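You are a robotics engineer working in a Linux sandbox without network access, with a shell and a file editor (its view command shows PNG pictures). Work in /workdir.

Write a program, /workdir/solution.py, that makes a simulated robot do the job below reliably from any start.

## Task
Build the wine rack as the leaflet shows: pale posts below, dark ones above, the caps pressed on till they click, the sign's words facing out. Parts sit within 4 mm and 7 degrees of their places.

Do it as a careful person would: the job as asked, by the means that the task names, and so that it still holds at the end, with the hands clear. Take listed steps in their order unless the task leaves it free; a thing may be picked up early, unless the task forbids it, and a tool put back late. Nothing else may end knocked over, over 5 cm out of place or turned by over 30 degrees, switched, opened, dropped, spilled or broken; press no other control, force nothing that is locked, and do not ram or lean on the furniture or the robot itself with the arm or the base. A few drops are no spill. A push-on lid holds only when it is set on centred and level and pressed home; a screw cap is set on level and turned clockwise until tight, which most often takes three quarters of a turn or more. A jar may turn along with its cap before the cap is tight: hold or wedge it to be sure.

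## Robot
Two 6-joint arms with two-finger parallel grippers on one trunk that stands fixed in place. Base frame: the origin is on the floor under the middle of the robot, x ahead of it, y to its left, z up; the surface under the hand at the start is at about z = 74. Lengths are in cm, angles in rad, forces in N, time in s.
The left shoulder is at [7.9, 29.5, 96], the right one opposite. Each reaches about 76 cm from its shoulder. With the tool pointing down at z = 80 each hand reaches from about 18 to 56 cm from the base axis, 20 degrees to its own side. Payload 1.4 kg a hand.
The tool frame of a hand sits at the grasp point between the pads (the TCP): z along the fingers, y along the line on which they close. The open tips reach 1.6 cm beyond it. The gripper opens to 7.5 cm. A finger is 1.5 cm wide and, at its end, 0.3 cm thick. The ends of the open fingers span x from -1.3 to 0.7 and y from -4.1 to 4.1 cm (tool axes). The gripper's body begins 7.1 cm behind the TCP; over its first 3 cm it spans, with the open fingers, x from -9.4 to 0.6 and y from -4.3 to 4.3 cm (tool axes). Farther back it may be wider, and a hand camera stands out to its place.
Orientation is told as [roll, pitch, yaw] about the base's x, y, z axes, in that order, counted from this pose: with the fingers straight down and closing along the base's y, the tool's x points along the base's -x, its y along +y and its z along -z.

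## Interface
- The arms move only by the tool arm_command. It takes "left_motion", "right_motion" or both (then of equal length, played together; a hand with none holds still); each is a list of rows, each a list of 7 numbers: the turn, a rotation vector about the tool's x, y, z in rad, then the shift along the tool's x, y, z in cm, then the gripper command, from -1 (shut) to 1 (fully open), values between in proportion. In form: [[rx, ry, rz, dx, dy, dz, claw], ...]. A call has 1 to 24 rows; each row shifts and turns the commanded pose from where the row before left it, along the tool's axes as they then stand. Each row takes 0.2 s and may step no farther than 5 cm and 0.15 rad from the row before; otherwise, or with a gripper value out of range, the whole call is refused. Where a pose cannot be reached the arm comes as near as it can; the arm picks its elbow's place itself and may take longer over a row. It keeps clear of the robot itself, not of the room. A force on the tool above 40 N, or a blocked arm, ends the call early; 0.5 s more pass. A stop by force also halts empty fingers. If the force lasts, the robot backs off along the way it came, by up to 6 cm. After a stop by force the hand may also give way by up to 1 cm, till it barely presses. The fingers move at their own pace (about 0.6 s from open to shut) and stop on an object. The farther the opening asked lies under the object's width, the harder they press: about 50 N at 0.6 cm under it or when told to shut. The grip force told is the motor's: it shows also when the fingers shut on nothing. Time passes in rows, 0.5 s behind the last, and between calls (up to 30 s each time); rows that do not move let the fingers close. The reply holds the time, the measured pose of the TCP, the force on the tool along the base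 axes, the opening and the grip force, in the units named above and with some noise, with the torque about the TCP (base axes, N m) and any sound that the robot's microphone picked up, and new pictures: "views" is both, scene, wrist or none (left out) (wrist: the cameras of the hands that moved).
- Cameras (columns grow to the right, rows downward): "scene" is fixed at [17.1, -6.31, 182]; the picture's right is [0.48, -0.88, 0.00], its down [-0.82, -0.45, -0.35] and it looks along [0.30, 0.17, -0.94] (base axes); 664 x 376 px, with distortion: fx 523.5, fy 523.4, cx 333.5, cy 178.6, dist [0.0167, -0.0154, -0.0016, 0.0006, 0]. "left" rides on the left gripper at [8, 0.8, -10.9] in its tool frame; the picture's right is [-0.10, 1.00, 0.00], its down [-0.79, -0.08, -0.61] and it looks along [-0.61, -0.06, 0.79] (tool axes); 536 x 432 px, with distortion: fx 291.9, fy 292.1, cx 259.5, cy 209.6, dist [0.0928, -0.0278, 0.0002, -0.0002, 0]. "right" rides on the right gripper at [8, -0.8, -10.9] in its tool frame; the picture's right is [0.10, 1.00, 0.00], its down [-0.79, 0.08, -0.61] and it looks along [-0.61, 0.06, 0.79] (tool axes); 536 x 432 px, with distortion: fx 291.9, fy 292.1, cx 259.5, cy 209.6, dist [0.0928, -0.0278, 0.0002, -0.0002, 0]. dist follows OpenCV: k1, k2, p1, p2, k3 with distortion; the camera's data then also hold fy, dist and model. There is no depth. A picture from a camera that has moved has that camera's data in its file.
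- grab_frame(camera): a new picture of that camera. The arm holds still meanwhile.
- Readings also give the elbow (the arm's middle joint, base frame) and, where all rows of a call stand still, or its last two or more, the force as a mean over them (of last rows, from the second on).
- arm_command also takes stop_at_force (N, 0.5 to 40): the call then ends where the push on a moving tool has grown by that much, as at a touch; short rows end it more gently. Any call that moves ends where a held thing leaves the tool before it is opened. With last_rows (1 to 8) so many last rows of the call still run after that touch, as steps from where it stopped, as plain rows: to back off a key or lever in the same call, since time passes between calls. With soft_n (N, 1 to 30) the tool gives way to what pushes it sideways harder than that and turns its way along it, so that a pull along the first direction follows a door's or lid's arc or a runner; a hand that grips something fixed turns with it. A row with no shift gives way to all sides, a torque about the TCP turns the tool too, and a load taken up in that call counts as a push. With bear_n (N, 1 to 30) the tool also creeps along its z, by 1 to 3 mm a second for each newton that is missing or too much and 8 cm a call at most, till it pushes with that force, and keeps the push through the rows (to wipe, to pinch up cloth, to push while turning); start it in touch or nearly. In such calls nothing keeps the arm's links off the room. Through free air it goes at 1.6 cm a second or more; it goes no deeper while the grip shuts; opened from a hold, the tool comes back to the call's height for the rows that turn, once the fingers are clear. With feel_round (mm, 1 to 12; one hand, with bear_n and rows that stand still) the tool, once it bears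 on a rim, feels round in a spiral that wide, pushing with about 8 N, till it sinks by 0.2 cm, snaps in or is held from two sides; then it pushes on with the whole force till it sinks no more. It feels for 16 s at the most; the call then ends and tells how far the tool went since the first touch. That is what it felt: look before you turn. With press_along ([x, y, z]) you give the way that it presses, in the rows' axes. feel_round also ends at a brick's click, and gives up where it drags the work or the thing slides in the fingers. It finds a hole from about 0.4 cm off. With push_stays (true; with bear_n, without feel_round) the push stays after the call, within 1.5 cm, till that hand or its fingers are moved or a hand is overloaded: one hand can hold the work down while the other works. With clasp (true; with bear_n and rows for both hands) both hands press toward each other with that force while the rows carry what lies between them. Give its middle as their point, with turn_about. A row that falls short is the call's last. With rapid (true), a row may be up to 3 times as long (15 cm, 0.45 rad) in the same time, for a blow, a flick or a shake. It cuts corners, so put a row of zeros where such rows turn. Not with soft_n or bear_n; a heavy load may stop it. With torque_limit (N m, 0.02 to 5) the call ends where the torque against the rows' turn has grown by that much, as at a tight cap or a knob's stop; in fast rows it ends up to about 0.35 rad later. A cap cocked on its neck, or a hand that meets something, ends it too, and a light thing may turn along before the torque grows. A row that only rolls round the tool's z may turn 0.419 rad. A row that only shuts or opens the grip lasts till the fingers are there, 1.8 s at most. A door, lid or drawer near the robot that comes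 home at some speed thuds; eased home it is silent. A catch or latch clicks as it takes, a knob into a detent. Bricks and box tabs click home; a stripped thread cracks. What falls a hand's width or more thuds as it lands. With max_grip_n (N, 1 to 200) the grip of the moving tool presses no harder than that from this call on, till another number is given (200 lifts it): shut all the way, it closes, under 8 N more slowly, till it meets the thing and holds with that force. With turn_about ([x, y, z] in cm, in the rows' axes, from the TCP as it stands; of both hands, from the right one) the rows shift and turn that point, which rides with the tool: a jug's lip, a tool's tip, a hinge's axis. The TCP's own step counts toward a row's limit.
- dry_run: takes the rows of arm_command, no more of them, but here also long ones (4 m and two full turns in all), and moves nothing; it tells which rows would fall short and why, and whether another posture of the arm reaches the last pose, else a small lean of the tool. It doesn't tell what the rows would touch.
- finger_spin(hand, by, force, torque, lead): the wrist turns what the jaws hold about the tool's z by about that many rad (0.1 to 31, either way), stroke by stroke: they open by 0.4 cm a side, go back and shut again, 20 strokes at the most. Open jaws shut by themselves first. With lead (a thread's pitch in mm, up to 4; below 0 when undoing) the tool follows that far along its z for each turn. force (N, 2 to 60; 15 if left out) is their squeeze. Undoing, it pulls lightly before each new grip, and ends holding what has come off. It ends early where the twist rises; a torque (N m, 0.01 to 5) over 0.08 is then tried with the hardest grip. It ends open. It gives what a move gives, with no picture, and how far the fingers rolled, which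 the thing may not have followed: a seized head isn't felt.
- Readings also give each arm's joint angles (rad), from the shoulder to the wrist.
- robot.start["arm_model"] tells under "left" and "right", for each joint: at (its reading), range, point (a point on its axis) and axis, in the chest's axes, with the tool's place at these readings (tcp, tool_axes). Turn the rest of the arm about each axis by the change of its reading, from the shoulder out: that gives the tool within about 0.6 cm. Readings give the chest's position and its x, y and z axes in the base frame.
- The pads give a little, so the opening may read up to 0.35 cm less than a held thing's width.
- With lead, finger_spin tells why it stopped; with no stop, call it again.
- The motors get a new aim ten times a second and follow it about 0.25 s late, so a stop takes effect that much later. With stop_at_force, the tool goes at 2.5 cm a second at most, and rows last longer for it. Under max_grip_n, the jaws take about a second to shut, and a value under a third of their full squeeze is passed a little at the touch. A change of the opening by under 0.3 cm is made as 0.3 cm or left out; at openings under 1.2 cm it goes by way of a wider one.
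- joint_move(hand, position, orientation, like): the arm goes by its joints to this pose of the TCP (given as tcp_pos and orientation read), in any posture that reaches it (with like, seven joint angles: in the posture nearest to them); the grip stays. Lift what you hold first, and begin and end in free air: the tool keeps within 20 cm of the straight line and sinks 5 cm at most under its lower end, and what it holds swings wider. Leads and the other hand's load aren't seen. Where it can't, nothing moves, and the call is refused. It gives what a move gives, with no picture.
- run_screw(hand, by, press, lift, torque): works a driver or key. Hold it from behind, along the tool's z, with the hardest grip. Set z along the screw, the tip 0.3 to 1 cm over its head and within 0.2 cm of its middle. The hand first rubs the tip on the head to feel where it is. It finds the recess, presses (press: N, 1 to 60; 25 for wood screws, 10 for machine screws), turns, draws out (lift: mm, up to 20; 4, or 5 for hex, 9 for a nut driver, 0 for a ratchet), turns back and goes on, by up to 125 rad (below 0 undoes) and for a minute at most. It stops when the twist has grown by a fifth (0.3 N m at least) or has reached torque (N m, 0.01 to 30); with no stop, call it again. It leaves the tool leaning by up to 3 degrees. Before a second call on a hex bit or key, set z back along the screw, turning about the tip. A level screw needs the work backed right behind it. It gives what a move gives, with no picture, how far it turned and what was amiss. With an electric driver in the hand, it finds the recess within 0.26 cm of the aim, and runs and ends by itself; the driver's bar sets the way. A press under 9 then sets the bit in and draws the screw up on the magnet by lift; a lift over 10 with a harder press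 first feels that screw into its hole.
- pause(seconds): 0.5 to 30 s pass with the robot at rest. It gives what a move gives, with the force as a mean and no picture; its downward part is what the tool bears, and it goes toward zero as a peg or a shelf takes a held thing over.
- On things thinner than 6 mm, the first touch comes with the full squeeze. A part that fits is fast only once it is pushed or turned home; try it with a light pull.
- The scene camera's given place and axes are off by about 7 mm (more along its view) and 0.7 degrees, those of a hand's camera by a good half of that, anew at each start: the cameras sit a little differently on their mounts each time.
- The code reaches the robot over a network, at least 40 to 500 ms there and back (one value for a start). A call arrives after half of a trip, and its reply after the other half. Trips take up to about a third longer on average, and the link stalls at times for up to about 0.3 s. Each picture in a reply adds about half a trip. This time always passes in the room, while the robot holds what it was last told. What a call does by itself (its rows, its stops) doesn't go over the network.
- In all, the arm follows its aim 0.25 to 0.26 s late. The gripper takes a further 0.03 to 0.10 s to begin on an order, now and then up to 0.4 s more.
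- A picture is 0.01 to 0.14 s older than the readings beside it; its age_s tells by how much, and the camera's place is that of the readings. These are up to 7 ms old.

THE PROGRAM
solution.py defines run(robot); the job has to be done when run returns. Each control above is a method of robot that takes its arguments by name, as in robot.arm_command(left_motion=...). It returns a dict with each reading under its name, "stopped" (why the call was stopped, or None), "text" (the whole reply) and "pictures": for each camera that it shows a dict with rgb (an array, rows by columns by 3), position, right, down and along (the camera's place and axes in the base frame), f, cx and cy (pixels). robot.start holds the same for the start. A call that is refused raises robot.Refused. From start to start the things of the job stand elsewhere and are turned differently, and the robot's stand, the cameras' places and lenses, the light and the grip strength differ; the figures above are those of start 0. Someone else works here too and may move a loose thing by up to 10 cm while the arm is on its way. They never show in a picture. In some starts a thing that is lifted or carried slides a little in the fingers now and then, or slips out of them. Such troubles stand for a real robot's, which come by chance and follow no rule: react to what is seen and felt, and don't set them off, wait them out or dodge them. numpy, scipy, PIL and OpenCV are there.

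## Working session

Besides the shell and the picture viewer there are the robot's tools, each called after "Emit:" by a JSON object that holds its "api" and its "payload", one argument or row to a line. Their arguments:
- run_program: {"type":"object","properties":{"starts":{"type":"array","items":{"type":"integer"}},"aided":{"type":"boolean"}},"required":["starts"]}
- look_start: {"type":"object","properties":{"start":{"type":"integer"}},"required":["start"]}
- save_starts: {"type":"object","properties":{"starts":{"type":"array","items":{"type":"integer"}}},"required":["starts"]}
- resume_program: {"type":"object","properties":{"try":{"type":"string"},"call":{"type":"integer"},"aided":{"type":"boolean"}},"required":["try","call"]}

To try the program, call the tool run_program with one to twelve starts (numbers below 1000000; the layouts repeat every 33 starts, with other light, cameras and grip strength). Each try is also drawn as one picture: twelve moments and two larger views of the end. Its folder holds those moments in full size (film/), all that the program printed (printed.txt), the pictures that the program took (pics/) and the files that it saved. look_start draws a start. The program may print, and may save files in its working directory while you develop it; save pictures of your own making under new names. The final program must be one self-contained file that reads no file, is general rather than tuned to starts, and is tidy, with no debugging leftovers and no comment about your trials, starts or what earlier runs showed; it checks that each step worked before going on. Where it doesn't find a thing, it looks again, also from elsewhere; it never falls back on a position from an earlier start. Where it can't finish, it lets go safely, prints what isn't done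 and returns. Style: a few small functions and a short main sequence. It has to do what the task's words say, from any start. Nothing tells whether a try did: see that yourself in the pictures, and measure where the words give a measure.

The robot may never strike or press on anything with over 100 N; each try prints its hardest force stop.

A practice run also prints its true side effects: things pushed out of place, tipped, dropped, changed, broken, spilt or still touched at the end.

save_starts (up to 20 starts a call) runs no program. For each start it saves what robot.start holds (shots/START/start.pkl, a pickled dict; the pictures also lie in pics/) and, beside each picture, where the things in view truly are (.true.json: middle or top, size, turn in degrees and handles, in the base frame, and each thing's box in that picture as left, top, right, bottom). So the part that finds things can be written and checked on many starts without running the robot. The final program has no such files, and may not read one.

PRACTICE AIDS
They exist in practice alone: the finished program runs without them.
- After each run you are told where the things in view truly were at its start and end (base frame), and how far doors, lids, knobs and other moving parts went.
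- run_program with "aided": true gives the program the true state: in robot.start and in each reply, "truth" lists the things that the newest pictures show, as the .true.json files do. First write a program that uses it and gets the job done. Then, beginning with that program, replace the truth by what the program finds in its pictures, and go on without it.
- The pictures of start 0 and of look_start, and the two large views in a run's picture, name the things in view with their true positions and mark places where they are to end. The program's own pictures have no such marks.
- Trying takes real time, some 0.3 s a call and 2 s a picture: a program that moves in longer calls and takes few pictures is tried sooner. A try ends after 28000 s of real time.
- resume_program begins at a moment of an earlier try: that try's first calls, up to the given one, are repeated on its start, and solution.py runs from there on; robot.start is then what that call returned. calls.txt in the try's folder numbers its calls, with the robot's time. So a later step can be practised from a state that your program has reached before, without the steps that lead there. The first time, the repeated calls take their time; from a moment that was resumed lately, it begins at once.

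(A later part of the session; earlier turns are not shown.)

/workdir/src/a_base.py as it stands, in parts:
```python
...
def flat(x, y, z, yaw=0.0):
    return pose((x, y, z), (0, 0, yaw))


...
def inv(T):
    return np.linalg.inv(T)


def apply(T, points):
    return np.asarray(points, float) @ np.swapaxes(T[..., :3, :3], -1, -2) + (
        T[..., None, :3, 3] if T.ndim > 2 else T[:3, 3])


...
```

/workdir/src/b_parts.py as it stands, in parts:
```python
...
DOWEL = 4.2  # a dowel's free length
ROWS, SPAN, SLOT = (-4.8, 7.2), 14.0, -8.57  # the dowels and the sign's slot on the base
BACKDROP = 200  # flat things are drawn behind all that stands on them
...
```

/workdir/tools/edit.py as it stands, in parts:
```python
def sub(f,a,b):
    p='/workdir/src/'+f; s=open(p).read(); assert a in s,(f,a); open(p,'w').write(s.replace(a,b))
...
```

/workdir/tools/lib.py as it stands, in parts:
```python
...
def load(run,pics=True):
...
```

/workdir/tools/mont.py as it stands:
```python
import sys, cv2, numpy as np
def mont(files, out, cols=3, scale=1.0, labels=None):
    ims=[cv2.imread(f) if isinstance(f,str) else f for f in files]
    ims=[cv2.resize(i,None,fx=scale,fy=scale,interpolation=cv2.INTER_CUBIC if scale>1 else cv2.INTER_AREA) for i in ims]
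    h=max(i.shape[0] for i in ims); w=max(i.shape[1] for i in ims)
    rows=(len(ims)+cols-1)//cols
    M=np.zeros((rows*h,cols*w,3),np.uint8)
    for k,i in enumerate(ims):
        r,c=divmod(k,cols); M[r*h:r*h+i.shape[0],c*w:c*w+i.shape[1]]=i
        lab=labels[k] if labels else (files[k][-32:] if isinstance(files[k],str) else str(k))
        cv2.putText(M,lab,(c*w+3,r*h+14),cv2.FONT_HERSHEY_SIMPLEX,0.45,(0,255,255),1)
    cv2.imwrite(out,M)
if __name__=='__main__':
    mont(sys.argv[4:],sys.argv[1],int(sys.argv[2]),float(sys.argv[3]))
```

```bash
cd /workdir && cat src/j_plan.py src/k_skills.py src/m_recover.py src/z_main.py
```

```text
# ---------------------------------------------------------------- choosing grasps and viewpoints

BACK = 4.5  # from how far back the fingers come in


def grasp(x, height, depth, lean, yaw=0.0):
    """The tool's pose on a part, the pads meeting it so far beyond the TCP."""
    return pointing((x, 0, height), yaw, np.radians(lean)) @ shift(z=-depth)


class Handling:
    """How a kind of part is held: its width, its grasps with their costs, its symmetry, and how deep it goes on."""

    def __init__(self, width, grasps, symmetry, depth, rolls=(0,)):
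        self.width, self.opening, self.depth = width, width + 1.6, depth
        self.grasps, self.costs = (np.array(column) for column in zip(*grasps))
        self.turns = np.array([flat(0, 0, 0, 2 * np.pi * i / symmetry) for i in range(symmetry)])
        tilts = [pose((0, 0, 1.4 + 1.6 * abs(np.sin(a))), (a, 0, 0)) @ shift(z=-1.4) for a in np.radians(rolls)]
        self.ways = np.array([turn @ tilt for turn in self.turns for tilt in tilts])
        self.way_costs = np.tile(np.abs(rolls) / 6, symmetry)


POSTS = Handling(2.2, [(grasp(0, 5.6, 0, lean), abs(lean - 30) / 40) for lean in (15, 30, 40, 50, 58)], 18, DOWEL - RAIL)
HANDLING = {
    "pale post": POSTS, "dark post": POSTS,
    "cap": Handling(2.2, [(grasp(0, 1.45, 0.8, lean), lean / 40) for lean in (0, 15, 28, 38, 45)], 18, DOWEL - RAIL),
    "rail": Handling(2.2, [(grasp(x, 2.0, 0.3, lean), (x != LANDS[0]) + abs(lean - 15) / 40)
                           for x in (0, *LANDS) for lean in (0, 10, 20, 30)], 2, DOWEL, (0, 8, -8, 16, -16, 24, -24, 32, -32)),
    "sign": Handling(0.6, [(grasp(x, 3.1, 0.3, lean, yaw), abs(x) / 4 + abs(lean - 15) / 40)
                           for x in (-1.6, 0, 1.6) for lean in (-15, 0, 15, 28, 38) for yaw in (0, np.pi)], 1, RIM - BOARD)}


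def stances(space, kind, poses, rise, grasps=None):
    """For each grasp and each pose of a part: what it costs to come in, hold it and raise it, and the joint angles."""
    arm, handling = space.arm, HANDLING[kind]
    T = poses @ (handling.grasps if grasps is None else grasps)[:, None]
    q, reached = arm.solve(T)
    costs, held = np.full(reached.shape, np.inf), q[reached]
    if reached.any():
        T = T[reached]
        near, fits = arm.solve(np.array([T, shift(z=rise) @ T, T @ shift(z=-BACK)]), held)
        gaps = space.gaps(*arm.spheres(near, handling.opening))
        fits &= gaps.min(-1) > 0.1
        costs[reached] = np.where(fits, arm.strain(near) + 2 * np.exp(-gaps.clip(0) / 0.8).sum(-1), np.inf).max(0)
    return costs, q


class Grips:
    """For each arm and grasp, the best way to hold a part at one place."""

    def __init__(self, rig, part, T, picking):
        handling = HANDLING[part.kind]
        self.ways = handling.ways if picking else handling.turns
        found = [stances(rig.space(arm, [part], alone=True), part.kind, T @ self.ways, 3.5 if picking else handling.depth + 2)
                 for arm in rig.arms]
        costs, self.angles = (np.array(column) for column in zip(*found))
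        costs = costs + (handling.way_costs if picking else 0) + handling.costs[:, None] / 2
        self.cost, self.best = costs.min(-1), costs.argmin(-1)

    def of(self, choice):
        """The turn of the part's frame and the joint angles for one arm and grasp."""
        return self.ways[self.best[choice]], self.angles[choice][self.best[choice]]


def free_spots(rig, part, reserved=()):
    """Poses on the table at which a part would stand well clear of all else."""
    if part.kind == "sign":
        return [stand.T @ flat(0, 0, 0.4, yaw) for stand in rig.scene.parts if stand.kind == "stand" for yaw in (0, np.pi)]
    front, right, left = rig.edges
    yaws = np.radians([90, 60, 120, 0]) if part.kind == "rail" else [0.0]
    spots = np.array([flat(x, y, TABLE, yaw) for x in np.arange(front + 3.5, 56, 3.5) for y in np.arange(-45, 56, 4) for yaw in yaws])
    spheres = filling(part.kind)
    points = apply(spots, spheres[:, :3])
    others = [other for other in rig.scene.parts if other is not part] + list(reserved)
    clear = Space(None, rig.fixed[1:], others).gaps(points, spheres[:, 3]).min(-1) > 2.5
    inside = (points[..., 0] > front + 3) & (points[..., 1] > right + 5) & (points[..., 1] < left - 3)
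    return list(spots[clear & inside.all(1)])


def thinned(spots, toward, count):
    """The spots nearest to a place that are not right beside each other."""
    kept = []
    for spot in sorted(spots, key=lambda T: norm(T[:2, 3] - toward)):
        if all(norm(spot[:2, 3] - T[:2, 3]) + 8 * abs(wrap(heading(spot) - heading(T))) > 5 for T in kept):
            kept.append(spot)
    return kept[:count]


def viewpoint(rig, arm, points, across=None, unlike=()):
    """Joint angles from which an arm's camera sees these points, if asked at a right angle to a direction."""
    other, middle = rig.other(arm), points.mean(0)
    options = np.array(list(itertools.product(np.radians(np.arange(-150, 151, 15)), np.radians([25, 37, 50, 68]),
                                              (22, 29, 36, 44), (-0.4, 0, 0.4))))
    T = np.array([flat(*middle, yaw) @ pose(turn=(0, up, 0)) @ shift(-far) @ pose(turn=(0, -up, 0)) @
                  pointing((0, 0, 0), aside, 1.27 - up) @ shift(*-arm.camera.T[:3, 3]) for yaw, up, far, aside in options])
    q, reached = arm.solve(T)
    reached &= np.isfinite(arm.strain(q))
    q, options, eyes = q[reached], options[reached], T[reached] @ arm.camera.T
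    spheres, load = arm.spheres(q, 0.0), [other.load] if other.load else []
    clear = Space(arm, TRUNK, []).gaps(*spheres).min(-1) > 1.5
    clear &= Space(arm, rig.fixed, rig.scene.parts).gaps(*spheres).min(-1) > 3.5
    clear &= Space(arm, [], load, other.coarse(other.q)).gaps(*spheres).min(-1) > 8
    x, y = np.moveaxis(arm.camera.project(eyes, points)[0] - arm.camera.centre, -1, 0)
    shown = (np.abs(x) < 235) & (y > -185) & (y < np.clip(np.abs(x) - 90, -50, 100))
    rays = eyes[:, None, :3, 3] - points
    rays = points[:, None] + rays[:, :, None] * np.linspace(4.5 / norm(rays), 0.9, 16, axis=-1)[..., None]
    sight = Space(arm, [], rig.scene.parts, other.coarse(other.q))
    shown &= sight.gaps(rays).min(-1) > 0.3
    costs = 6 * (~shown).mean(1) + np.abs(x.mean(1)) / 200 + options[:, 2] / 12 + arm.strain(q) + 0.4 * norm(q - arm.q)
    if across is not None:
        costs += 2.5 * np.abs(np.cos(options[:, 0] - across)) + 2 * np.abs(options[:, 1] - 0.65)
    for T in unlike:
        costs += 5 * np.exp(-norm(unit(eyes[:, :3, 3] - middle) - unit(T[:3, 3] - middle)) / 0.5)
    if not clear.any():
        raise Trouble(f"the {arm.side} arm has no place to look from")
    best = np.where(clear, costs, np.inf).argmin()
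    log("viewpoint", arm.side, np.degrees(options[best, :2]), options[best, 2], shown[best])  # dev
    return q[best]
# ---------------------------------------------------------------- picking up and setting down

IN_HAND = np.array([0.25, 0.02, 0.25, 0.006, 0.04, 0.006])  # doubt about a held part, in the tool's axes
SEATED = np.array([0.05, 0.05, 0.03, 0.003, 0.003, 0.003])


class Seat:
    """Where a part belongs: on one or two of the corners' dowels, or in the slot."""

    def __init__(self, rig, kind, corners=()):
        self.rig, self.kind, self.corners, self.part = rig, kind, corners, None

    def posts(self):
        return [self.rig.top_post.get(corner) for corner in self.corners]

    def pose(self):
        if not self.corners:
            return self.rig.base.world() @ shift(0, SLOT, BOARD)
        feet = np.array([apply(post.T, (0, 0, POST)) if post else (*corner, BOARD)
                         for corner, post in zip(self.corners, self.posts())])
        if self.kind != "rail":
            return self.rig.base.world() @ shift(*feet[0]) @ shift(z=RAIL)
        return self.rig.base.world() @ flat(*feet.mean(0), np.arctan2(*(feet[1] - feet[0])[1::-1]))

    def marks(self):
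        """The points of the part, in its own frame, that have to meet the seat."""
        half = {"rail": SPAN, "sign": 3.5}.get(self.kind, 0.0)
        return np.array([(-half, 0, 0), (half, 0, 0)])

    def entry(self, end):
        """The part's poses, from its seat, right over it, just caught, and on the way in."""
        depth = HANDLING[self.kind].depth
        if self.kind != "sign":
            return [shift(z=depth + 0.3), shift(z=depth - 0.9)]
        # the slot has no lead-in: one corner goes first, and then along the slot to its end
        return [shift(end * x, 0, depth + z) @ pose(turn=(0, end * tilt, 0)) @ shift(-end * 3.5)
                for x, z, tilt in ((2.7, 0.3, 0.17), (2.7, -0.8, 0.17), (4.0, -0.65, 0.17), (4.0, -0.7, 0))]


class Spot:
    """A place on the table."""

    def __init__(self, T):
        self.T = T

    def pose(self):
        return self.T


def park(rig, arm):
    side = np.sign(arm.pivots[0, 1])
    arm.opening = 0.0
    rig.move(arm, arm.solve(pointing((25, 34 * side, 102), 0, 0))[0])


def make_room(rig, arm, postures):
    """Parks the other arm if it is near any of these postures."""
    other = rig.other(arm)
    if Space(arm, [], [], other.coarse(other.q)).gaps(*arm.spheres(postures)).min() < 7:
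        park(rig, other)


def pick(rig, arm, part, way, G, q):
    handling = HANDLING[part.kind]
    arm.opening = handling.opening
    rig.move(arm, arm.solve(part.world() @ way @ G @ shift(z=-BACK), q)[0])
    for _ in range(3):
        rig.scene.loosen(part, 0.3 * RESTING)
        if not is_seen(rig.look(arm), part):
            mislay(rig, part)
            raise Trouble(f"the {part.kind} is not where it was")
        T = part.world() @ way @ G
        if norm(twist(inv(T) @ arm.world())[:2]) < 1.3:
            break
        rig.glide(arm, T @ shift(z=-BACK), learn=0.7)
    rig.glide(arm, T @ shift(z=-BACK + 0.5), T @ shift(z=-BACK + 1.3), learn=0.9)
    rig.glide(arm, T)
    rig.set_fingers(0.0, arm)
    log("gripped", part.kind, arm.gap, twist(inv(T) @ arm.world()))  # dev
    if abs(arm.gap - handling.width + 0.1) > 0.35:
        raise Trouble(f"the grip on the {part.kind} failed")
    arm.load, arm.grip.T, part.parent, part.T = part, np.eye(4), arm.grip, inv(G)
    rig.scene.doubt(arm.grip, IN_HAND)
    rig.scene.doubt(part, np.zeros(6))
    rig.glide(arm, shift(z=3.5) @ arm.world(), learn=0.7)


def tool_at(arm, T):
    """The tool's pose that holds its load at this pose."""
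    return T @ inv(arm.grip.T @ arm.load.T)


def offsets(part, seat, T):
    """By how much the part's marks miss those of a part at this pose."""
    return apply(part.world(), seat.marks()) - apply(T, seat.marks())


def let_go(rig, arm):
    rig.relax(arm)
    rig.set_fingers(HANDLING[arm.load.kind].opening, arm)
    arm.load = None
    rig.glide(arm, arm.world() @ shift(z=-BACK), pace=1.5)


def catch(rig, arm, seat, turn):
    """Lines the load up over its seat by the pictures of both hands, and tries till it goes a little way on."""
    part = arm.load
    over, caught, *onward = min(map(seat.entry, (-1, 1)), key=lambda entry: stances(
        rig.space(arm, alone=True), part.kind, seat.pose() @ np.array(entry) @ turn, 1, inv(part.T)[None])[0].max())

    def hover(aside, within):
        T = seat.pose() @ aside @ over @ turn
        rig.hover(arm, tool_at(arm, T), apply(T, seat.marks()), within)
    hover(shift(z=0.5), 1.0)
    for attempt in range(10):
        aside = flat(0, 0, 0, 2.4 * attempt) @ shift(0.07 * np.sqrt(max(0, attempt - 1))) @ flat(0, 0, 0, -2.4 * attempt)
        for _ in range(3 if attempt % 3 == 0 else 1):
            before = offsets(part, seat, seat.pose() @ turn)
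            if attempt % 3 == 0:
                tally = rig.look(*rig.arms)
                log("look: change", offsets(part, seat, seat.pose() @ turn) - before, "share", share(tally, part), "grip", twist(arm.grip.T))  # dev
            change = np.abs(offsets(part, seat, seat.pose() @ turn) - before).max()
            hover(aside, 0.07)
            if change < 0.12:
                break
        T = seat.pose() @ aside @ caught @ turn
        log("hover", offsets(part, seat, T))  # dev
        rig.glide(arm, tool_at(arm, T), pace=0.4)
        log("PROBE", part.kind, attempt, offsets(part, seat, T), twist(aside)[:2])  # dev
        if offsets(part, seat, T)[:, 2].max() < 0.35:
            return rig.glide(arm, *(tool_at(arm, seat.pose() @ step @ turn) for step in onward + [shift(z=-0.1)]), pace=0.6)
    raise Trouble(f"the {part.kind} does not go on")


def put_on(rig, arm, seat, turn, q):
    part, depth = arm.load, HANDLING[arm.load.kind].depth
    for post in seat.posts():
        (post or rig.base).under.append(part)
    rig.move(arm, arm.solve(tool_at(arm, shift(z=depth + 2) @ seat.pose() @ turn), q)[0])
    watcher = rig.other(arm)
    watcher.opening = 0.0
    rig.move(watcher, viewpoint(rig, watcher, apply(shift(z=depth) @ seat.pose(), seat.marks()), heading(arm.world())))
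    for attempt in range(3):
        catch(rig, arm, seat, turn)
        log("down", offsets(part, seat, seat.pose() @ turn), arm.force)  # dev
        for force in (4, 10, 18, 28) if part.kind == "cap" else (4,):
            rig.glide(arm, tool_at(arm, shift(z=-0.1) @ seat.pose() @ turn), push=force)
            log("push", force, offsets(part, seat, seat.pose() @ turn), arm.force, rig.sounds)  # dev
            if "click" in rig.sounds:
                break
        rig.relax(arm)
        rig.scene.loosen(arm.grip, IN_HAND)
        tally = rig.look(*rig.arms)
        miss = offsets(part, seat, seat.pose() @ turn)
        log("SEATED?", miss, "share", share(tally, part), "grip", twist(arm.grip.T))  # dev
        if np.abs(miss).max() < 0.3:
            break
        rig.glide(arm, shift(z=depth + 0.8 - miss[:, 2].min()) @ arm.world())
    else:
        raise Trouble(f"the {part.kind} does not go on")
    part.parent, part.T, seat.part = rig.base, inv(rig.base.world()) @ seat.pose() @ turn, part
    rig.scene.doubt(part, SEATED)
    if "post" in part.kind:
        rig.top_post[seat.corners[0]] = part
    let_go(rig, arm)


def put_down(rig, arm, spot, turn, q):
    part, T = arm.load, spot.T @ turn
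    rig.move(arm, arm.solve(tool_at(arm, shift(z=3) @ T), q)[0])
    rig.look(arm)
    rig.hover(arm, tool_at(arm, shift(z=0.8) @ T), T[None, :3, 3], 0.3)
    rig.glide(arm, tool_at(arm, shift(z=-0.3) @ T), pace=0.5)
    set_down(rig, part, flat(*part.world()[:2, 3], T[2, 3], heading(part.world())), 0.4)
    let_go(rig, arm)
    if not is_seen(rig.look(arm), part):
        mislay(rig, part)
        raise Trouble(f"the {part.kind} does not stand where it was put")


def carry(rig, part, goal, taking, leaving):
    """Takes a part to a seat or a spot with the best arm and grasp."""
    costs = taking.cost + leaving.cost
    choice = np.unravel_index(costs.argmin(), costs.shape)
    arm, handling = rig.arms[choice[0]], HANDLING[part.kind]
    G, (way, q_take), (turn, q_leave) = handling.grasps[choice[1]], taking.of(choice), leaving.of(choice)
    log("CARRY", part.kind, part.world()[:3, 3], "to", goal.pose()[:3, 3], arm.side, "grasp", choice[1], "way", taking.best[choice], "cost", taking.cost[choice], leaving.cost[choice])  # dev
    make_room(rig, arm, np.linspace(q_take, q_leave, 7))
    pick(rig, arm, part, way, G, q_take)
    (put_on if isinstance(goal, Seat) else put_down)(rig, arm, goal, turn, q_leave)


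def loose(rig, kind):
    return [part for part in rig.scene.parts if part.kind == kind and part.parent is None]


def bring(rig, seat):
    """Brings a part to its seat, or else to a spot from which it can be brought there."""
    parts = sorted(loose(rig, seat.kind), key=lambda part: part.T[0, 3])[:1 if seat.kind == "rail" else 4]
    if not parts:
        raise Trouble(f"no {seat.kind} is to be seen")
    takings = {part: Grips(rig, part, part.T, True) for part in parts}
    leaving = Grips(rig, parts[0], seat.pose(), False)
    part = min(parts, key=lambda part: (takings[part].cost + leaving.cost).min())
    if np.isfinite(takings[part].cost + leaving.cost).any():
        return carry(rig, part, seat, takings[part], leaving)
    part, options = min(parts, key=lambda part: takings[part].cost.min()), []
    for T in thinned(free_spots(rig, part), (32, (part.T[1, 3] + seat.pose()[1, 3]) / 2), 30):
        between = Grips(rig, part, T, False)
        cost = (takings[part].cost + between.cost).min() + (between.cost + leaving.cost).min()
        if np.isfinite(cost):
            options.append((cost, T, between))
        if len(options) == 4:
            break
    if not options:
        raise Trouble(f"no way to bring the {part.kind} to its seat")
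    _, T, between = min(options, key=lambda option: option[0])
    carry(rig, part, Spot(T), takings[part], between)
# ---------------------------------------------------------------- getting over trouble


def search(rig):
    """Looks for the missing parts from two sides, around where they last were and then all over the table."""
    front, right, _ = rig.edges
    around = [part.T[:2, 3] for part in rig.missing if part.T[0, 3]]
    for x, y in around + [(front + dx, right + dy) for dy in (14, 36, 62, 90) for dx in (10, 30)]:
        if not rig.missing:
            return
        points = np.array([(x + dx, y + dy, TABLE + 2) for dx in (-9, 0, 9) for dy in (-9, 0, 9)])
        arm, views = min(rig.arms, key=lambda arm: abs(arm.pivots[0, 1] - y)), []
        park(rig, rig.other(arm))
        arm.opening = 0.0
        for _ in range(3):
            rig.move(arm, viewpoint(rig, arm, points, unlike=[view.T for view in views]))
            rig.look(arm)
            views += rig.seen
            if len(views) > 1:
                find_missing(rig, views)
            if not rig.missing:
                return


def set_aside(rig, arm):
    """Puts what a hand holds on a free spot."""
    part, space = arm.load, rig.space(arm, alone=True)
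    spots = np.array(thinned(free_spots(rig, part), (34, arm.pivots[0, 1] / 2), 40))
    turns = HANDLING[part.kind].turns
    costs, q = stances(space, part.kind, (spots[:, None] @ turns).reshape(-1, 4, 4), 3, inv(part.T)[None])
    if not np.isfinite(costs.min()):
        raise Trouble(f"there is no room to put the {part.kind} down")
    best = costs[0].argmin()
    make_room(rig, arm, np.linspace(arm.q, q[0, best], 7))
    put_down(rig, arm, Spot(spots[best // len(turns)]), turns[best % len(turns)], q[0, best])


def free_hands(rig):
    """Empties both hands and draws them back from the parts."""
    rig.relax(*rig.arms)
    for arm in rig.arms:
        part = arm.load
        for below in rig.scene.parts:
            below.under = [other for other in below.under if other is not part]
        if part and arm.gap < 0.3:
            arm.load = None
            mislay(rig, part)
        elif part:
            rig.glide(arm, shift(z=HANDLING[part.kind].depth + 1) @ arm.world())
            set_aside(rig, arm)
        elif rig.space(arm, alone=True).gaps(*arm.spheres(arm.q)).min() < 1:
            rig.set_fingers(max(arm.opening, arm.gap + 1.6), arm)
            rig.glide(arm, arm.world() @ shift(z=-BACK))


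def persist(rig, step, *things):
    """Does a step; after trouble it frees the hands, finds what got lost and does the step anew."""
    for attempt in range(6):
        try:
            if attempt:
                free_hands(rig)
                search(rig)
            return step(rig, *things)
        except Trouble as trouble:
            log("TROUBLE", trouble)  # dev
            last = trouble
    raise last
# ---------------------------------------------------------------- the job


def leaflet(rig):
    """The seats in the leaflet's order, step by step."""
    def rails():
        return [Seat(rig, "rail", ((-SPAN, y), (SPAN, y))) for y in ROWS]

    def on_corners(kind):
        return [Seat(rig, kind, (corner,)) for corner in CORNERS]
    return [[Seat(rig, "sign")], rails(), on_corners("pale post"), rails(), on_corners("dark post"), rails(), on_corners("cap")]


def build(rig):
    if not rig.steps:
        take_stock(rig, tour(rig))
        rig.steps = leaflet(rig)
    for step in rig.steps:
        for seat in sorted(step, key=lambda seat: -norm(seat.pose()[:2, 3] - (6, -20))):
            for _ in range(3):
                if seat.part is None:
                    checkpoint(rig)  # dev
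                    persist(rig, bring, seat)


def run(robot):
    robot = Recorder(robot)  # dev
    rig = Rig(robot)
    rig = resumed(RESUME) if RESUME else rig  # dev
    try:
        build(rig)
    except Trouble as trouble:
        print("Not done:", trouble)
```

```bash
cd /workdir && cat dev/wrap.py tools/replay.py tools/lib.py tools/fake.py tools/build.py tools/edit.py tools/brief.sh dev/dragtest.py
```

```text
# ---------------------------------------------------------------- development only
import pickle as _pickle, time as _time, traceback as _tb


class Recorder:
    def __init__(s, robot):
        s.robot, s.start, s.Refused, s.n, s.truth = robot, robot.start, robot.Refused, 0, {}
        s.out = open("log.pkl", "wb")
        s.save("start", {}, robot.start)

    def save(s, name, kw, reply):
        d = {k: v for k, v in reply.items() if k != "pictures"}
        d["pics"] = {}
        for c, p in (reply.get("pictures") or {}).items():
            f = f"my{s.n:03d}_{c}.png"
            cv2.imwrite(f, p["rgb"][..., ::-1])
            d["pics"][c] = {**{k: v for k, v in p.items() if k != "rgb"}, "file": f}
        s.last = reply
        _pickle.dump((s.n, name, kw, d), s.out)
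        s.out.flush()
        s.n += 1

    def __getattr__(s, name):
        def call(**kw):
            reply = getattr(s.robot, name)(**kw)
            s.save(name, kw, reply)
            return reply
        return call


np.set_printoptions(precision=2, suppress=True, linewidth=200)
_REC = []
_old_init = Recorder.__init__
def _init(s, robot):
    _old_init(s, robot); _REC.append(s)
Recorder.__init__ = _init


def log(*a):
    def f(x):
        return f"{x:.2f}" if isinstance(x, float) else str(x).replace("\n", "").replace("np.float64", "")
    with open("mylog.txt", "a") as o:
        o.write((f"[{_REC[0].n - 1} {_REC[0].last['time']:.0f}s] " if _REC else "") + " ".join(map(f, a)) + "\n")


def snap(rig, tally):
    n = _REC[0].n - 1
    for v in rig.seen:
        im = np.clip(v.rgb[..., ::-1] * 1.25, 0, 255).astype(np.uint8)
        e = getattr(v, "edges", None)
        if e is not None:
            for q, d, g in zip(e.place()[0], e.misses()[0], e.good):
                cv2.circle(im, tuple(np.round(q).astype(int).tolist()), 1, (255, 0, 0) if not g else (0, 255, 0) if abs(d) < 1.5 else (0, 0, 255), -1)
        cv2.imwrite(f"fit{n:03d}_{v.camera.parent.side}.jpg", im)
    with open("est.pkl", "ab") as o:
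        _pickle.dump((n, [(p.kind, p.world(), "loose" if p.parent is None else "seated" if p.parent is rig.base else "held", tally.get(p)) for p in rig.scene.parts],
                      [(a.errors.copy(), a.camera.T.copy(), a.bias.copy()) for a in rig.arms]), o)


class _Pickler(_pickle.Pickler):
    def persistent_id(s, obj):
        if isinstance(obj, Recorder): return ("robot", "")
        if isinstance(obj, type) and globals().get(obj.__name__) is obj and obj.__module__ == __name__: return ("class", obj.__name__)
        if isinstance(obj, Shape): return ("shape", next(k for k, v in SHAPES.items() if v is obj))


class _Unpickler(_pickle.Unpickler):
    def persistent_load(s, pid):
        return _REC[0] if pid[0] == "robot" else globals()[pid[1]] if pid[0] == "class" else SHAPES[pid[1]]


def checkpoint(rig):
    keep = rig.seen, rig.reply
    rig.seen, rig.reply = [], {k: v for k, v in rig.reply.items() if k != "pictures"}
    with open(f"state{_REC[0].n - 1:04d}.pkl", "wb") as o:
        _Pickler(o).dump(rig)
    rig.seen, rig.reply = keep
    log("checkpoint")


def resumed(path):
    rig = _Unpickler(open(path, "rb")).load()
    _REC[0].n = int(path[-8:-4]) + 1
    return rig


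def guarded(f):
    def run(robot):
        try:
            f(robot)
        except Exception:
            log(_tb.format_exc().replace("\n", " | "))
            print("CRASH", _tb.format_exc().splitlines()[-1])
    return run
# replay.py run [n0 [n1]] : re-run the estimator over a logged run (survey + carries), compare held part with truth
import sys; sys.path.insert(0,'/workdir/tools')
from lib import *
import lib,types,re
def centre(p):
    lo,hi=p.shape.points.min(0),p.shape.points.max(0); return apply(p.world(),(lo+hi)/2)
def replay(run,n1=10**9,hook=None,verbose=True):
    L=load(run); lib.log=lambda *a:None
    rig=Rig(types.SimpleNamespace(start=L[0])); lines=open(f'/workdir/runs/{run}/mylog.txt').read().splitlines()
    ev={}
    for l in lines: m=re.match(r'\[(\d+) ',l); ev.setdefault(int(m.group(1)),[]).append(l)
    first=min(n for n in ev if any('checkpoint' in l for l in ev[n]))
    take_stock(rig,[d for d in L[1:first+1] if d['pictures']]); rig.take(L[first]); seats=sum(leaflet(rig),[]); out=[]; arm=part=None
    for d in L[first:n1+1]:
        n=d['n']; E=' '.join(ev.get(n,[]))
        if n>first: rig.take(d)
        if arm and arm.load and d['kw'].get(arm.side+'_motion',[[-1]*7])[-1][6]>-.99 or 'left the tool' in E:
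            p=arm.load; arm.load=None
            if np.abs(offsets(p,seat,seat.pose()@turn_of(p,seat))).max()<.7:
                p.parent,p.T,seat.part=rig.base,inv(rig.base.world())@seat.pose()@turn_of(p,seat),p; rig.scene.doubt(p,SEATED)
                if 'post' in p.kind: rig.top_post[seat.corners[0]]=p
            else:
                T=p.world(); set_down(rig,p,flat(*T[:2,3],74.4 if p.kind=='sign' else 74,heading(T)),.4)
                for b in rig.scene.parts: b.under=[o for o in b.under if o is not p]
        if d['pictures'] and n>first:
            if hook: hook(rig,arm,part,E)
            else:
                if arm and not arm.load and part.parent is None: rig.scene.loosen(part,.3*RESTING)
                if 'SEATED' in E: rig.scene.loosen(arm.grip,IN_HAND)
            rig.seen=rig.views(d); tally=rig.scene.fit(rig.seen)
            for v in rig.seen: cv2.imwrite(f'/workdir/view/re/fit{n:03d}_{v.camera.parent.side}.jpg',draw(v))
            tr=d.get('truth') or []; B=[t for t in tr if t['name']=='rack base']
            if arm and arm.load and B:
                c=centre(part); P=min([t for t in tr if KIND.get(t['name'])==part.kind],key=lambda t:norm(t['centre']-c),default=None)
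                if P:
                    Bt=[t for t in L[first]['truth']+tr if t['name']=='rack base'][-1]; Bw=rig.base.world()
                    s=apply(inv(Bw),seat.pose()[:3,3])*[1,1,0]
                    yaw=np.radians(Bt['yaw']); true=apply(inv(flat(*Bt['centre'][:2],74,yaw)),P['centre']); est=apply(inv(Bw),c)
                    out.append((n,part.kind,arm.side,'SEATED' in E,est-true,share(tally,part),share(tally,rig.base)))
                    if verbose: print(n,part.kind,arm.side[0],'S' if 'SEATED' in E else ' ',est-true,'%.2f %.2f'%out[-1][-2:],'true',true-s,'drift',np.degrees(arm.errors[DRIFT]))
        m=re.search(r'CARRY (.*?) \[(.*?)\] to \[(.*?)\] (\w+) grasp (\d+) way (\d+)',E)
        if m:
            kind=m[1]; at=np.array(m[2].split(),float); to=np.array(m[3].split(),float); arm=rig.arms[m[4]=='right']; G=HANDLING[kind].grasps[int(m[5])]
            part=min(loose(rig,kind),key=lambda p:norm(p.T[:3,3]-at)); seat=min([s for s in seats if s.kind==kind and not s.part],key=lambda s:norm(s.pose()[:3,3]-to))
            if norm(part.T[:2,3]-at[:2])>2: set_down(rig,part,flat(*at,heading(part.T)),.5)
        if 'gripped' in E and arm.gap>.3:
            arm.load,arm.grip.T,part.parent,part.T=part,np.eye(4),arm.grip,inv(G); rig.scene.doubt(arm.grip,IN_HAND); rig.scene.doubt(part,np.zeros(6))
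            for post in seat.posts(): (post or rig.base).under.append(part)
    return rig,out
def turn_of(p,seat): return min(HANDLING[p.kind].turns,key=lambda t:norm(twist(inv(seat.pose()@t)@p.world())[3:]))
if __name__=='__main__':
    os.makedirs('/workdir/view/re',exist_ok=True)
    rig,out=replay(sys.argv[1],int(sys.argv[2]) if len(sys.argv)>2 else 10**9); print('base z',rig.base.T[2,3])
import glob,pickle,sys,os,time,json
for _f in sorted(glob.glob('/workdir/src/*.py')): exec(compile(open(_f).read(),_f,'exec'))
def log(*a): print(*a)
sys.path.insert(0,'/workdir/tools')
from mont import mont
np.set_printoptions(precision=2,suppress=True,linewidth=170)
def load(run,pics=True):
    d=f'/workdir/runs/{run}'; L=[]
    with open(d+'/log.pkl','rb') as f:
        while True:
            try: n,name,kw,r=pickle.load(f)
            except EOFError: break
            r['pictures']={c:{**p,'rgb':cv2.imread(d+'/'+p['file'])[...,::-1].copy()} for c,p in r['pics'].items()} if pics else {}
            r.update(n=n,call=name,kw=kw); L.append(r)
    return L
def start(s): return pickle.load(open(f'/workdir/shots/{s}/start.pkl','rb'))
def draw(v,z=1,gain=1.3):
    im=cv2.resize(np.clip(v.rgb[...,::-1]*gain,0,255).astype(np.uint8),None,fx=z,fy=z,interpolation=cv2.INTER_CUBIC)
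    e=getattr(v,'edges',None)
    if e is not None:
        px=e.place()[0]; m=e.misses()[0]
        for q,d,g in zip(px,m,e.good): cv2.circle(im,tuple(np.round((q+.5)*z-.5).astype(int).tolist()),1,(255,0,0) if not g else (0,255,0) if abs(d)<1 else (0,0,255),-1)
    return im
KIND={'rack base':'base','scalloped rail':'rail','pale post':'pale post','dark post':'dark post','slate sign':'sign','brass cap':'cap'}
def truths(L):
    T={}
    for d in L:
        for t in d.get('truth') or []:
            if t['name'] in KIND: T[(t['name'],tuple(np.round(t['centre'][:2])))]=(KIND[t['name']],flat(*t['centre'][:2],t['foot_top_z'][0],np.radians(t['yaw'])))
    return list(T.values())
# planning test with a perfect robot and perfect perception
import sys; sys.path.insert(0,'/workdir/tools')
from lib import *
import lib,types
class Fake(Rig):
    def play(self,paths,rest=1,**o):
        for arm,path in paths.items():
            self.rows=getattr(self,'rows',0)+len(arm.rows(path)[0])+rest+3
            arm.aim=arm.q=path[-1]
            arm.gap=arm.opening if arm.opening>0 else self.width
        self.sounds='click'
    def look(self,*a,**k): return {p:np.array([100,90]) for p in self.scene.parts}
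def make(s):
    D=pickle.load(open(f'/workdir/view/layout{s}.pkl','rb')); rig=Fake(types.SimpleNamespace(start=start(s))); rig.width=0
    for k,T in D['parts']: set_down(rig,rig.base if k=='base' else Part(k,T),flat(*T[:2,3],74 if k=='base' else T[2,3],heading(T)),.1)
    rig.edges=D['edges']; rig.fixed=room(rig.edges)
    for arm,(x,y,z,yaw,lean) in zip(rig.arms,TOUR[-1]): arm.aim=arm.q=arm.solve(pointing((x,y,z),*np.radians([yaw,lean])))[0]; arm.opening=arm.gap=0
    return rig
if __name__=='__main__':
    verbose='-v' in sys.argv
    def lg(*a):
        if verbose and a[0] in('CARRY','viewpoint','move','BASE','vp') or a[0]=='BASE': print(*[f'{x:.1f}' if isinstance(x,float) else x for x in a])
        if a[0]=='CARRY': rig.width=HANDLING[a[1]].width; carries.append(a[1][0]+a[5][0].upper()+'%.0f'%(a[-1]+a[-2]))
    lib.log=lg; lib.FRICTION*=0; lib.STIFFNESS*=1e6; lib.checkpoint=lambda r:None; lib.take_stock=lambda *a:None; lib.tour=lambda r:None
    for s in [int(a) for a in sys.argv[1:] if a[0]!='-']:
        rig=make(s); t=time.time(); carries=[]
        try: build(rig); r='ok'
        except Trouble as e: r=str(e)
        print(s,r,len(carries),' '.join(carries),'%.0fs'%(time.time()-t),'sim %.0fs'%(rig.rows*.2 if hasattr(rig,'rows') else 0),flush=True)
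import sys,glob
# build.py            -> final solution.py from src/ (lines ending in "# dev" dropped)
# build.py dev [x.py] -> src/ + dev/wrap.py (+ x.py)
dev=len(sys.argv)>1
parts=[open(f).read().rstrip('\n')+'\n' for f in sorted(glob.glob('/workdir/src/*.py'))]
if dev: parts+=[open('/workdir/dev/wrap.py').read()]+[open('/workdir/'+f).read() for f in sys.argv[1:] if f.endswith('.py')]
if dev: parts.append('run = guarded(run)\nRESUME = %r\n'%next(('/workdir/'+f for f in sys.argv[1:] if f.endswith('.pkl')),None))
else: parts=[''.join(l for l in p.splitlines(True) if not l.rstrip().endswith('# dev')) for p in parts]
out='/workdir/solution.py'
open(out,'w').write('\n\n'.join(parts))
compile(open(out).read(),out,'exec'); print('built',sum(p.count('\n') for p in parts),'lines')
def sub(f,a,b):
    p='/workdir/src/'+f; s=open(p).read(); assert a in s,(f,a); open(p,'w').write(s.replace(a,b))
def cut(f,a,b,new):
    p='/workdir/src/'+f; s=open(p).read(); i=s.index(a); j=s.index(b,i) if b else len(s); open(p,'w').write(s[:i]+new+s[j:])
#!/bin/bash
# brief.sh run [pattern] : key lines of mylog
grep -E "${2:-CARRY|PROBE|SEATED|TROUBLE|CRASH|Traceback|BASE}" /workdir/runs/$1/mylog.txt | sed -E 's/ +/ /g; s/\[ /[/g; s/ \]/]/g; s/ grasp / g/; s/ way / w/; s/ cost.*//; s/ grip \[.*//' | cut -c1-${3:-130}
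def run(robot):
    robot = Recorder(robot)
    print(robot.start.keys())
    L, R = arms = [Arm(s, robot.start) for s in ("left", "right")]
    mid = (L.reading[:3, 3] + R.reading[:3, 3]) / 2
    T0 = [a.reading.copy() for a in arms]
    for k in range(1, 9):
        f = k / 8
        M = flat(*(mid + [-6 * f, 0, 0]), np.radians(62) * f) @ shift(*-mid)
        rows = {}
        for arm, T in zip(arms, T0):
            W = T.copy(); W[:3, 3] = (M @ T)[:3, 3]
            q, ok = arm.solve(W, arm.aim)
            arm.opening = 0.0
            rows[arm.side + "_motion"] = arm.rows([q])[0]
            arm.aim = q
        n = max(map(len, rows.values())) + 1
        rows = {k: v + [[0] * 6 + [-1]] * (n - len(v)) for k, v in rows.items()}
        reply = robot.arm_command(**rows)
        print(reply["stopped"], reply["left_tcp_pos"], reply["right_tcp_pos"], reply["left_wrist_force"], reply["right_wrist_force"])
    robot.arm_command(left_motion=[[0] * 6 + [0]] * 3 + [[0, 0, 0, 0, 0, -3, 0]] * 3, right_motion=[[0] * 6 + [0]] * 3 + [[0, 0, 0, 0, 0, -3, 0]] * 3)
```

```bash
cd /workdir && cat > /tmp/a.py <<'E'
import sys; sys.path.insert(0,'/workdir/tools')
from lib import *
for run in ('016_start10','016_start25','016_start4'):
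    L=load(run,False)
    last=[d for d in L if d.get('truth')][-1]
    B=[t for d in L for t in (d.get('truth') or []) if t['name']=='rack base'][-1]
    print(run,B)
    Bw=flat(*B['centre'][:2],74,np.radians(B['yaw']))
    for t in last['truth']:
        c=apply(inv(Bw),t['centre'])
        if abs(c[0])<17 and abs(c[1])<11: print('  ',t['name'],c,t['foot_top_z'],t.get('size'),t['yaw'])
E
python3 /tmp/a.py
```

```text
016_start10 {'name': 'rack base', 'centre': [39.3, 9.0, 77.0], 'size': [32.0, 19.7, 6.0], 'yaw': -90.0, 'tilt': 0, 'foot_top_z': [74.0, 80.0]}
   rack base [0. 0. 3.] [74.0, 80.0] [32.0, 19.7, 6.0] -90.0
   scalloped rail [0.  7.4 3.2] [75.8, 78.6] [31.2, 2.2, 2.8] -90.0
   scalloped rail [ 0.1 -4.7  3.2] [75.8, 78.6] [31.2, 2.2, 2.8] 90.0
   scalloped rail [ 0.1  7.4 18.5] [91.0, 94.0] [31.2, 2.2, 2.8] 90.0
   pale post [-14.    7.4  10.4] [78.6, 90.2] [2.2, 2.2, 11.6] 39.0
   pale post [-14.   -4.6  10.4] [78.6, 90.2] [2.2, 2.2, 11.6] 39.0
   pale post [14.  -4.7 10.4] [78.6, 90.2] [2.2, 2.2, 11.6] 0.0
   pale post [14.   7.3 10.4] [78.6, 90.2] [2.2, 2.2, 11.6] 20.0
   slate sign [ 0.  -8.6  3.9] [75.8, 80.0] [7.0, 0.6, 4.2] -90.0
016_start25 {'name': 'rack base', 'centre': [39.3, 6.9, 77.0], 'size': [32.0, 19.7, 6.0], 'yaw': -90.0, 'tilt': 0, 'foot_top_z': [74.0, 80.0]}
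   rack base [0. 0. 3.] [74.0, 80.0] [32.0, 19.7, 6.0] -90.0
   scalloped rail [ 0.   7.3 19. ] [91.6, 94.4] [31.2, 2.2, 2.8] 90.0
   scalloped rail [0.  7.3 3.2] [75.8, 78.6] [31.2, 2.2, 2.8] 90.0
   scalloped rail [-0.  -4.7  3.2] [75.8, 78.6] [31.2, 2.2, 2.8] 90.0
   pale post [-14.1   7.3  10.4] [78.6, 90.2] [2.2, 2.2, 11.6] -80.0
   pale post [13.9  7.4 10.4] [78.6, 90.2] [2.2, 2.2, 11.6] -99.0
   pale post [14.  -4.6 10.4] [78.6, 90.2] [2.2, 2.2, 11.6] 0.0
   pale post [-14.   -4.7  10.4] [78.6, 90.2] [2.2, 2.2, 11.6] -118.0
   slate sign [ 0.1 -8.6  3.9] [75.8, 80.0] [7.0, 0.6, 4.2] -90.0
016_start4 {'name': 'rack base', 'centre': [35.3, 12.6, 77.0], 'size': [32.0, 19.7, 6.0], 'yaw': -90.0, 'tilt': 0, 'foot_top_z': [74.0, 80.0]}
   rack base [0. 0. 3.] [74.0, 80.0] [32.0, 19.7, 6.0] -90.0
   scalloped rail [0.  7.3 3.2] [75.8, 78.6] [31.2, 2.2, 2.8] 90.0
   scalloped rail [ 0.  -4.6  3.2] [75.8, 78.6] [31.2, 2.2, 2.8] 90.0
   scalloped rail [ 0.  -4.5  8.4] [81.0, 83.9] [31.2, 2.2, 2.8] 90.0
   slate sign [-0.1 -8.5  3.9] [75.8, 80.0] [7.0, 0.6, 4.2] -90.0
```

View /workdir/start0/pics/000_scene.png

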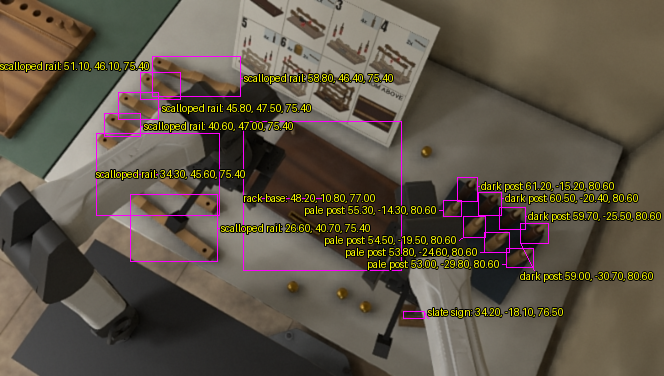

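```bash
cd /workdir && python3 - <<'E'
import sys; sys.path.insert(0,'tools')
from edit import *
sub('b_parts.py','ROWS, SPAN, SLOT = (-4.8, 7.2), 14.0, -8.57','ROWS, SPAN, SLOT = (-4.65, 7.35), 14.0, -8.55')
E
(python3 tools/replay.py 016_start10 | cut -c1-90 > /tmp/r10.txt &  python3 tools/replay.py 016_start25 | cut -c1-90 > /tmp/r25.txt; wait); sed -E 's/ +/ /g; s/drift.*//' /tmp/r10.txt | head -70
```

```text
31 sign l [-0.06 -0.13 0.24] 0.71 0.71 true [-0.4 -0.05 6.2 ] 
36 sign l [-0.09 -0.15 0.19] 0.72 0.73 true [-0.3 0.15 5.6 ] 
44 sign l S [-0.04 -0.17 0.05] 0.42 0.68 true [0. 0.05 3.9 ] 
58 rail r [ 0.02 -0.04 0.12] 0.77 0.68 true [-0.1 0.25 8.3 ] 
63 rail r [ 0. -0.01 0.15] 0.83 0.71 true [ 0. -0.35 7.5 ] 
79 rail r [ 0.01 -0.03 0.12] 0.84 0.71 true [-0.1 -0.05 7.2 ] 
94 rail r [ 0.03 -0.03 0.17] 0.84 0.75 true [ 0. -0.05 7. ] 
99 rail r [-0.05 -0.05 0.18] 0.81 0.76 true [0.1 0.05 7.4 ] 
115 rail r [ 0.02 -0.05 0.2 ] 0.84 0.74 true [0. 0.05 6.8 ] 
125 rail r [ 0.01 -0.22 0.05] 0.67 0.32 true [-13.5 -22.45 4.5 ] 
142 rail r [-0.01 -0.02 0.11] 0.88 0.71 true [0.3 0.05 7.5 ] 
147 rail r [-0.04 -0.04 0.17] 0.88 0.73 true [ 0.1 -0.25 7.4 ] 
163 rail r [0.06 0. 0.15] 0.87 0.72 true [ 0. -0.05 6.9 ] 
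172 rail r S [-0.06 -0.05 0.15] 0.98 0.59 true [0. 0.05 3.2 ] 
187 rail l [-0.01 -0.15 0.02] 0.94 0.62 true [ 0.1 -0.35 8.4 ] 
189 rail l [-0.03 -0.11 0.06] 0.92 0.54 true [0.1 0.05 7.8 ] 
195 rail l S [-0.05 -0.06 0.06] 0.96 0.61 true [ 0.1 -0.05 3.2 ] 
209 pale post l [-0.12 -0.07 0.23] 0.54 0.49 true [ 0.3 0.05 12.6 ] 
212 pale post l [-0.04 -0.02 0.22] 0.44 0.49 true [ 0.1 -0.15 12.1 ] 
218 pale post l S [-0.01 -0.1 0.01] 0.38 0.56 true [ 0. 0.05 10.4 ] 
233 pale post r [-0.12 -0.15 0.05] 0.33 0.66 true [ 0.1 0.25 12.9 ] 
236 pale post r [-0.11 -0.12 -0.02] 0.34 0.68 true [ 0.1 -0.05 12.2 ] 
243 pale post r S [-0.1 -0.18 -0.06] 0.23 0.83 true [ 0. 0.15 10.4 ] 
257 pale post r [-0.02 0.01 0.18] 0.78 0.63 true [ 0.2 -0.15 12.7 ] 
262 pale post r [-0.03 0.05 0.12] 0.75 0.61 true [ 0.1 -0.15 12. ] 
271 pale post r S [-0. 0.07 0.11] 0.62 0.56 true [ 0.1 -0.05 10.4 ] 
285 pale post r [ 0.17 -0.01 0.19] 0.71 0.78 true [ 0.2 -0.15 12.6 ] 
290 pale post r [ 0.19 -0.08 0.13] 0.69 0.75 true [ 0. 0.05 12.1 ] 
296 pale post r S [0.11 0.01 0.12] 0.66 0.68 true [ 0. -0.05 10.4 ] 
310 rail l [-0. -0.03 0.24] 0.89 0.79 true [ 0.02 -0.14 17.8 ] 
315 rail l [-0.03 -0.11 0.29] 0.88 0.74 true [ 0.02 0.07 17.5 ] 
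322 rail l S [-0.12 -0.03 0.22] 0.88 0.76 true [ 0.02 -0.03 13.4 ] 
325 rail l [-0.13 -0.05 0.19] 0.85 0.74 true [ 0.02 -0.03 18.4 ] 
334 rail l S [-0.05 -0.03 0.22] 0.88 0.72 true [ 0.02 -0.03 13.4 ] 
337 rail l [-0.09 -0.02 0.22] 0.85 0.75 true [ 0.12 -0.13 18.2 ] 
346 rail l S [-0.09 0.03 0.22] 0.90 0.73 true [ 0.02 -0.03 13.4 ] 
base z 73.95509035044397
```

```bash
cd /workdir && sed -E 's/ +/ /g; s/drift.*//' /tmp/r25.txt | head -70; cat tools/zoom.py; python3 - <<'E'
import cv2,numpy as np
ims=[cv2.imread(f'/workdir/view/re/fit{n:03d}_{s}.jpg') for n in (36,) for s in ('left','right')]
print([None if i is None else i.shape for i in ims])
E
ls view/re | head -50 | tr '\n' ' '
```

```text
31 sign l [-0.16 -0.05 0.08] 0.75 0.76 true [-0.4 -0.45 6.3 ] 
36 sign l [-0.12 0.02 0.12] 0.73 0.75 true [-0.1 -0.15 5.8 ] 
51 sign l [-0.1 -0.04 0.03] 0.82 0.78 true [-0.2 -0.05 5.1 ] 
56 sign l [-0.12 -0.08 0.1 ] 0.70 0.76 true [-0.2 0.05 6. ] 
64 sign l S [-0.05 -0.04 0.05] 0.50 0.77 true [ 0.1 -0.05 3.9 ] 
79 rail l [ 0.02 -0.02 0.15] 0.90 0.74 true [-0. -0.25 8. ] 
84 rail l [0.07 0.04 0.17] 0.91 0.73 true [0.1 0.05 8. ] 
90 rail l S [-0.02 0.03 0.17] 0.95 0.68 true [ 0. -0.05 3.2 ] 
106 rail l [ 0.05 -0.03 0.08] 0.95 0.58 true [-0.3 -0.15 8.2 ] 
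115 rail l S [ 0.02 -0. 0.03] 0.95 0.60 true [-0. -0.05 3.3 ] 
129 pale post l [0.04 0.12 0.22] 0.52 0.74 true [-0.4 -0.15 12.7 ] 
131 pale post l [-0.04 0.15 0.14] 0.51 0.75 true [ 0.1 -0.25 12. ] 
140 pale post l S [-0.04 0.09 0.22] 0.48 0.81 true [-0.1 -0.05 10.4 ] 
143 pale post l [-0.04 0.1 0.21] 0.55 0.77 true [ 0.1 -0.15 12.3 ] 
152 pale post l S [-0.13 0.09 0.17] 0.46 0.84 true [ 0. -0.05 10.4 ] 
155 pale post l [-0.07 0.06 0.16] 0.59 0.78 true [ 0. -0.15 12.5 ] 
164 pale post l S [-0.12 0.14 0.16] 0.47 0.84 true [ 0. -0.15 10.4 ] 
169 pale post l [-0.18 0.02 0.39] 0.58 0.00 true [-29.3 6.95 8.6 ] 
213 pale post l [-0.07 0.13 0.1 ] 0.63 0.69 true [-0.1 -0.25 12.8 ] 
218 pale post l [-0.02 0.13 0.19] 0.62 0.73 true [ 0. -0.25 12.2 ] 
225 pale post l S [-0.03 0.17 0.17] 0.51 0.61 true [ 0. -0.15 10.4 ] 
239 pale post r [-0.04 -0.05 0.12] 0.45 0.52 true [ 0. 0.05 12.3 ] 
244 pale post r [0.03 0.04 0.07] 0.51 0.52 true [ 0. -0.05 12.4 ] 
256 pale post r S [-0.05 -0.03 0.11] 0.42 0.58 true [ 0. -0.05 10.4 ] 
270 pale post l [ 0.09 -0.05 0.06] 0.62 0.67 true [ 0.3 0.05 13.3 ] 
275 pale post l [ 0.15 -0.1 0.07] 0.60 0.76 true [-0.1 0.05 12.1 ] 
282 pale post l S [ 0.13 -0.07 -0.02] 0.57 0.79 true [-0.1 0.05 10.4 ] 
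296 pale post r [ 0.17 -0.14 0.09] 0.72 0.72 true [ 0.2 0.25 12.4 ] 
301 pale post r [ 0.19 -0.12 0.12] 0.68 0.69 true [-0.1 0.05 12.2 ] 
310 pale post r S [ 0.23 -0.1 -0.01] 0.70 0.67 true [-0.1 0.05 10.4 ] 
324 rail r [0.09 0.05 0.22] 0.78 0.45 true [ 0.15 -0.12 17.7 ] 
329 rail r [ 0.07 -0.04 0.21] 0.75 0.39 true [-0.05 0.08 17.8 ] 
335 rail r S [0.08 0.02 0.2 ] 0.77 0.46 true [-0.15 -0.02 13.4 ] 
338 rail r [0.09 0.01 0.23] 0.74 0.20 true [-0.15 -0.02 19. ] 
341 rail r [0.1 0.04 0.17] 0.72 0.39 true [-0.15 -0.12 17.8 ] 
350 rail r S [0.1 0.05 0.2 ] 0.76 0.42 true [-0.05 -0.02 13.4 ] 
353 rail r [ 0.06 -0.05 0.21] 0.73 0.17 true [-0.15 0.08 18.5 ] 
365 rail r S [0.09 0.06 0.19] 0.79 0.45 true [-0.15 -0.02 13.4 ] 
base z 73.9337689009595
# zoom.py run n:side:x:y[:r] ...  -> crops of raw picture and overlay
import sys,cv2,numpy as np,glob
sys.path.insert(0,'/workdir/tools')
from mont import mont
run=sys.argv[1]; ims=[]; labs=[]
for a in sys.argv[2:]:
    f=a.split(':'); n=int(f[0]); side={'l':'left','r':'right'}[f[1][0]]
    name=f'/workdir/runs/{run}/my{n:03d}_{side}.png' if f[1].endswith('w') else f'/workdir/runs/{run}/fit{n:03d}_{side}.jpg'
    im=cv2.imread(name)
    if f[1].endswith('w'): im=np.clip(im*1.3,0,255).astype(np.uint8)
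    if len(f)>2:
        x,y=int(f[2]),int(f[3]); r=int(f[4]) if len(f)>4 else 70
        im=cv2.copyMakeBorder(im,r,r,r,r,0)[y:y+2*r,x:x+2*r]; im=cv2.resize(im,(432,432),interpolation=cv2.INTER_CUBIC)
    ims.append(im); labs.append(a)
mont(ims,'/workdir/view/a.png',min(len(ims),3 if len(ims)!=4 else 2),1,labs)
[(432, 536, 3), (432, 536, 3)]
fit023_left.jpg fit031_left.jpg fit031_right.jpg fit036_left.jpg fit036_right.jpg fit044_left.jpg fit044_right.jpg fit050_right.jpg fit051_left.jpg fit051_right.jpg fit056_left.jpg fit056_right.jpg fit058_left.jpg fit058_right.jpg fit063_left.jpg fit063_right.jpg fit064_left.jpg fit064_right.jpg fit070_left.jpg fit079_left.jpg fit079_right.jpg fit084_left.jpg fit084_right.jpg fit090_left.jpg fit090_right.jpg fit094_left.jpg fit094_right.jpg fit097_left.jpg fit099_left.jpg fit099_right.jpg fit106_left.jpg fit106_right.jpg fit115_left.jpg fit115_right.jpg fit121_left.jpg fit125_right.jpg fit129_left.jpg fit129_right.jpg fit131_left.jpg fit131_right.jpg fit132_right.jpg fit134_right.jpg fit140_left.jpg fit140_right.jpg fit142_left.jpg fit142_right.jpg fit143_left.jpg fit143_right.jpg fit147_left.jpg fit147_right.jpg 
```

```bash
cd /workdir && python3 tools/replay.py 016_start25 302 >/dev/null; python3 - <<'E'
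import cv2,numpy as np,sys
sys.path.insert(0,'/workdir/tools')
from mont import mont
ims=[cv2.imread(f'/workdir/view/re/fit{n:03d}_{s}.jpg') for n in (301,218) for s in ('left','right')]
mont(ims,'/workdir/view/a.png',2,1.3,['301l','301r','218l','218r'])
E
```

```text
(no output)
```

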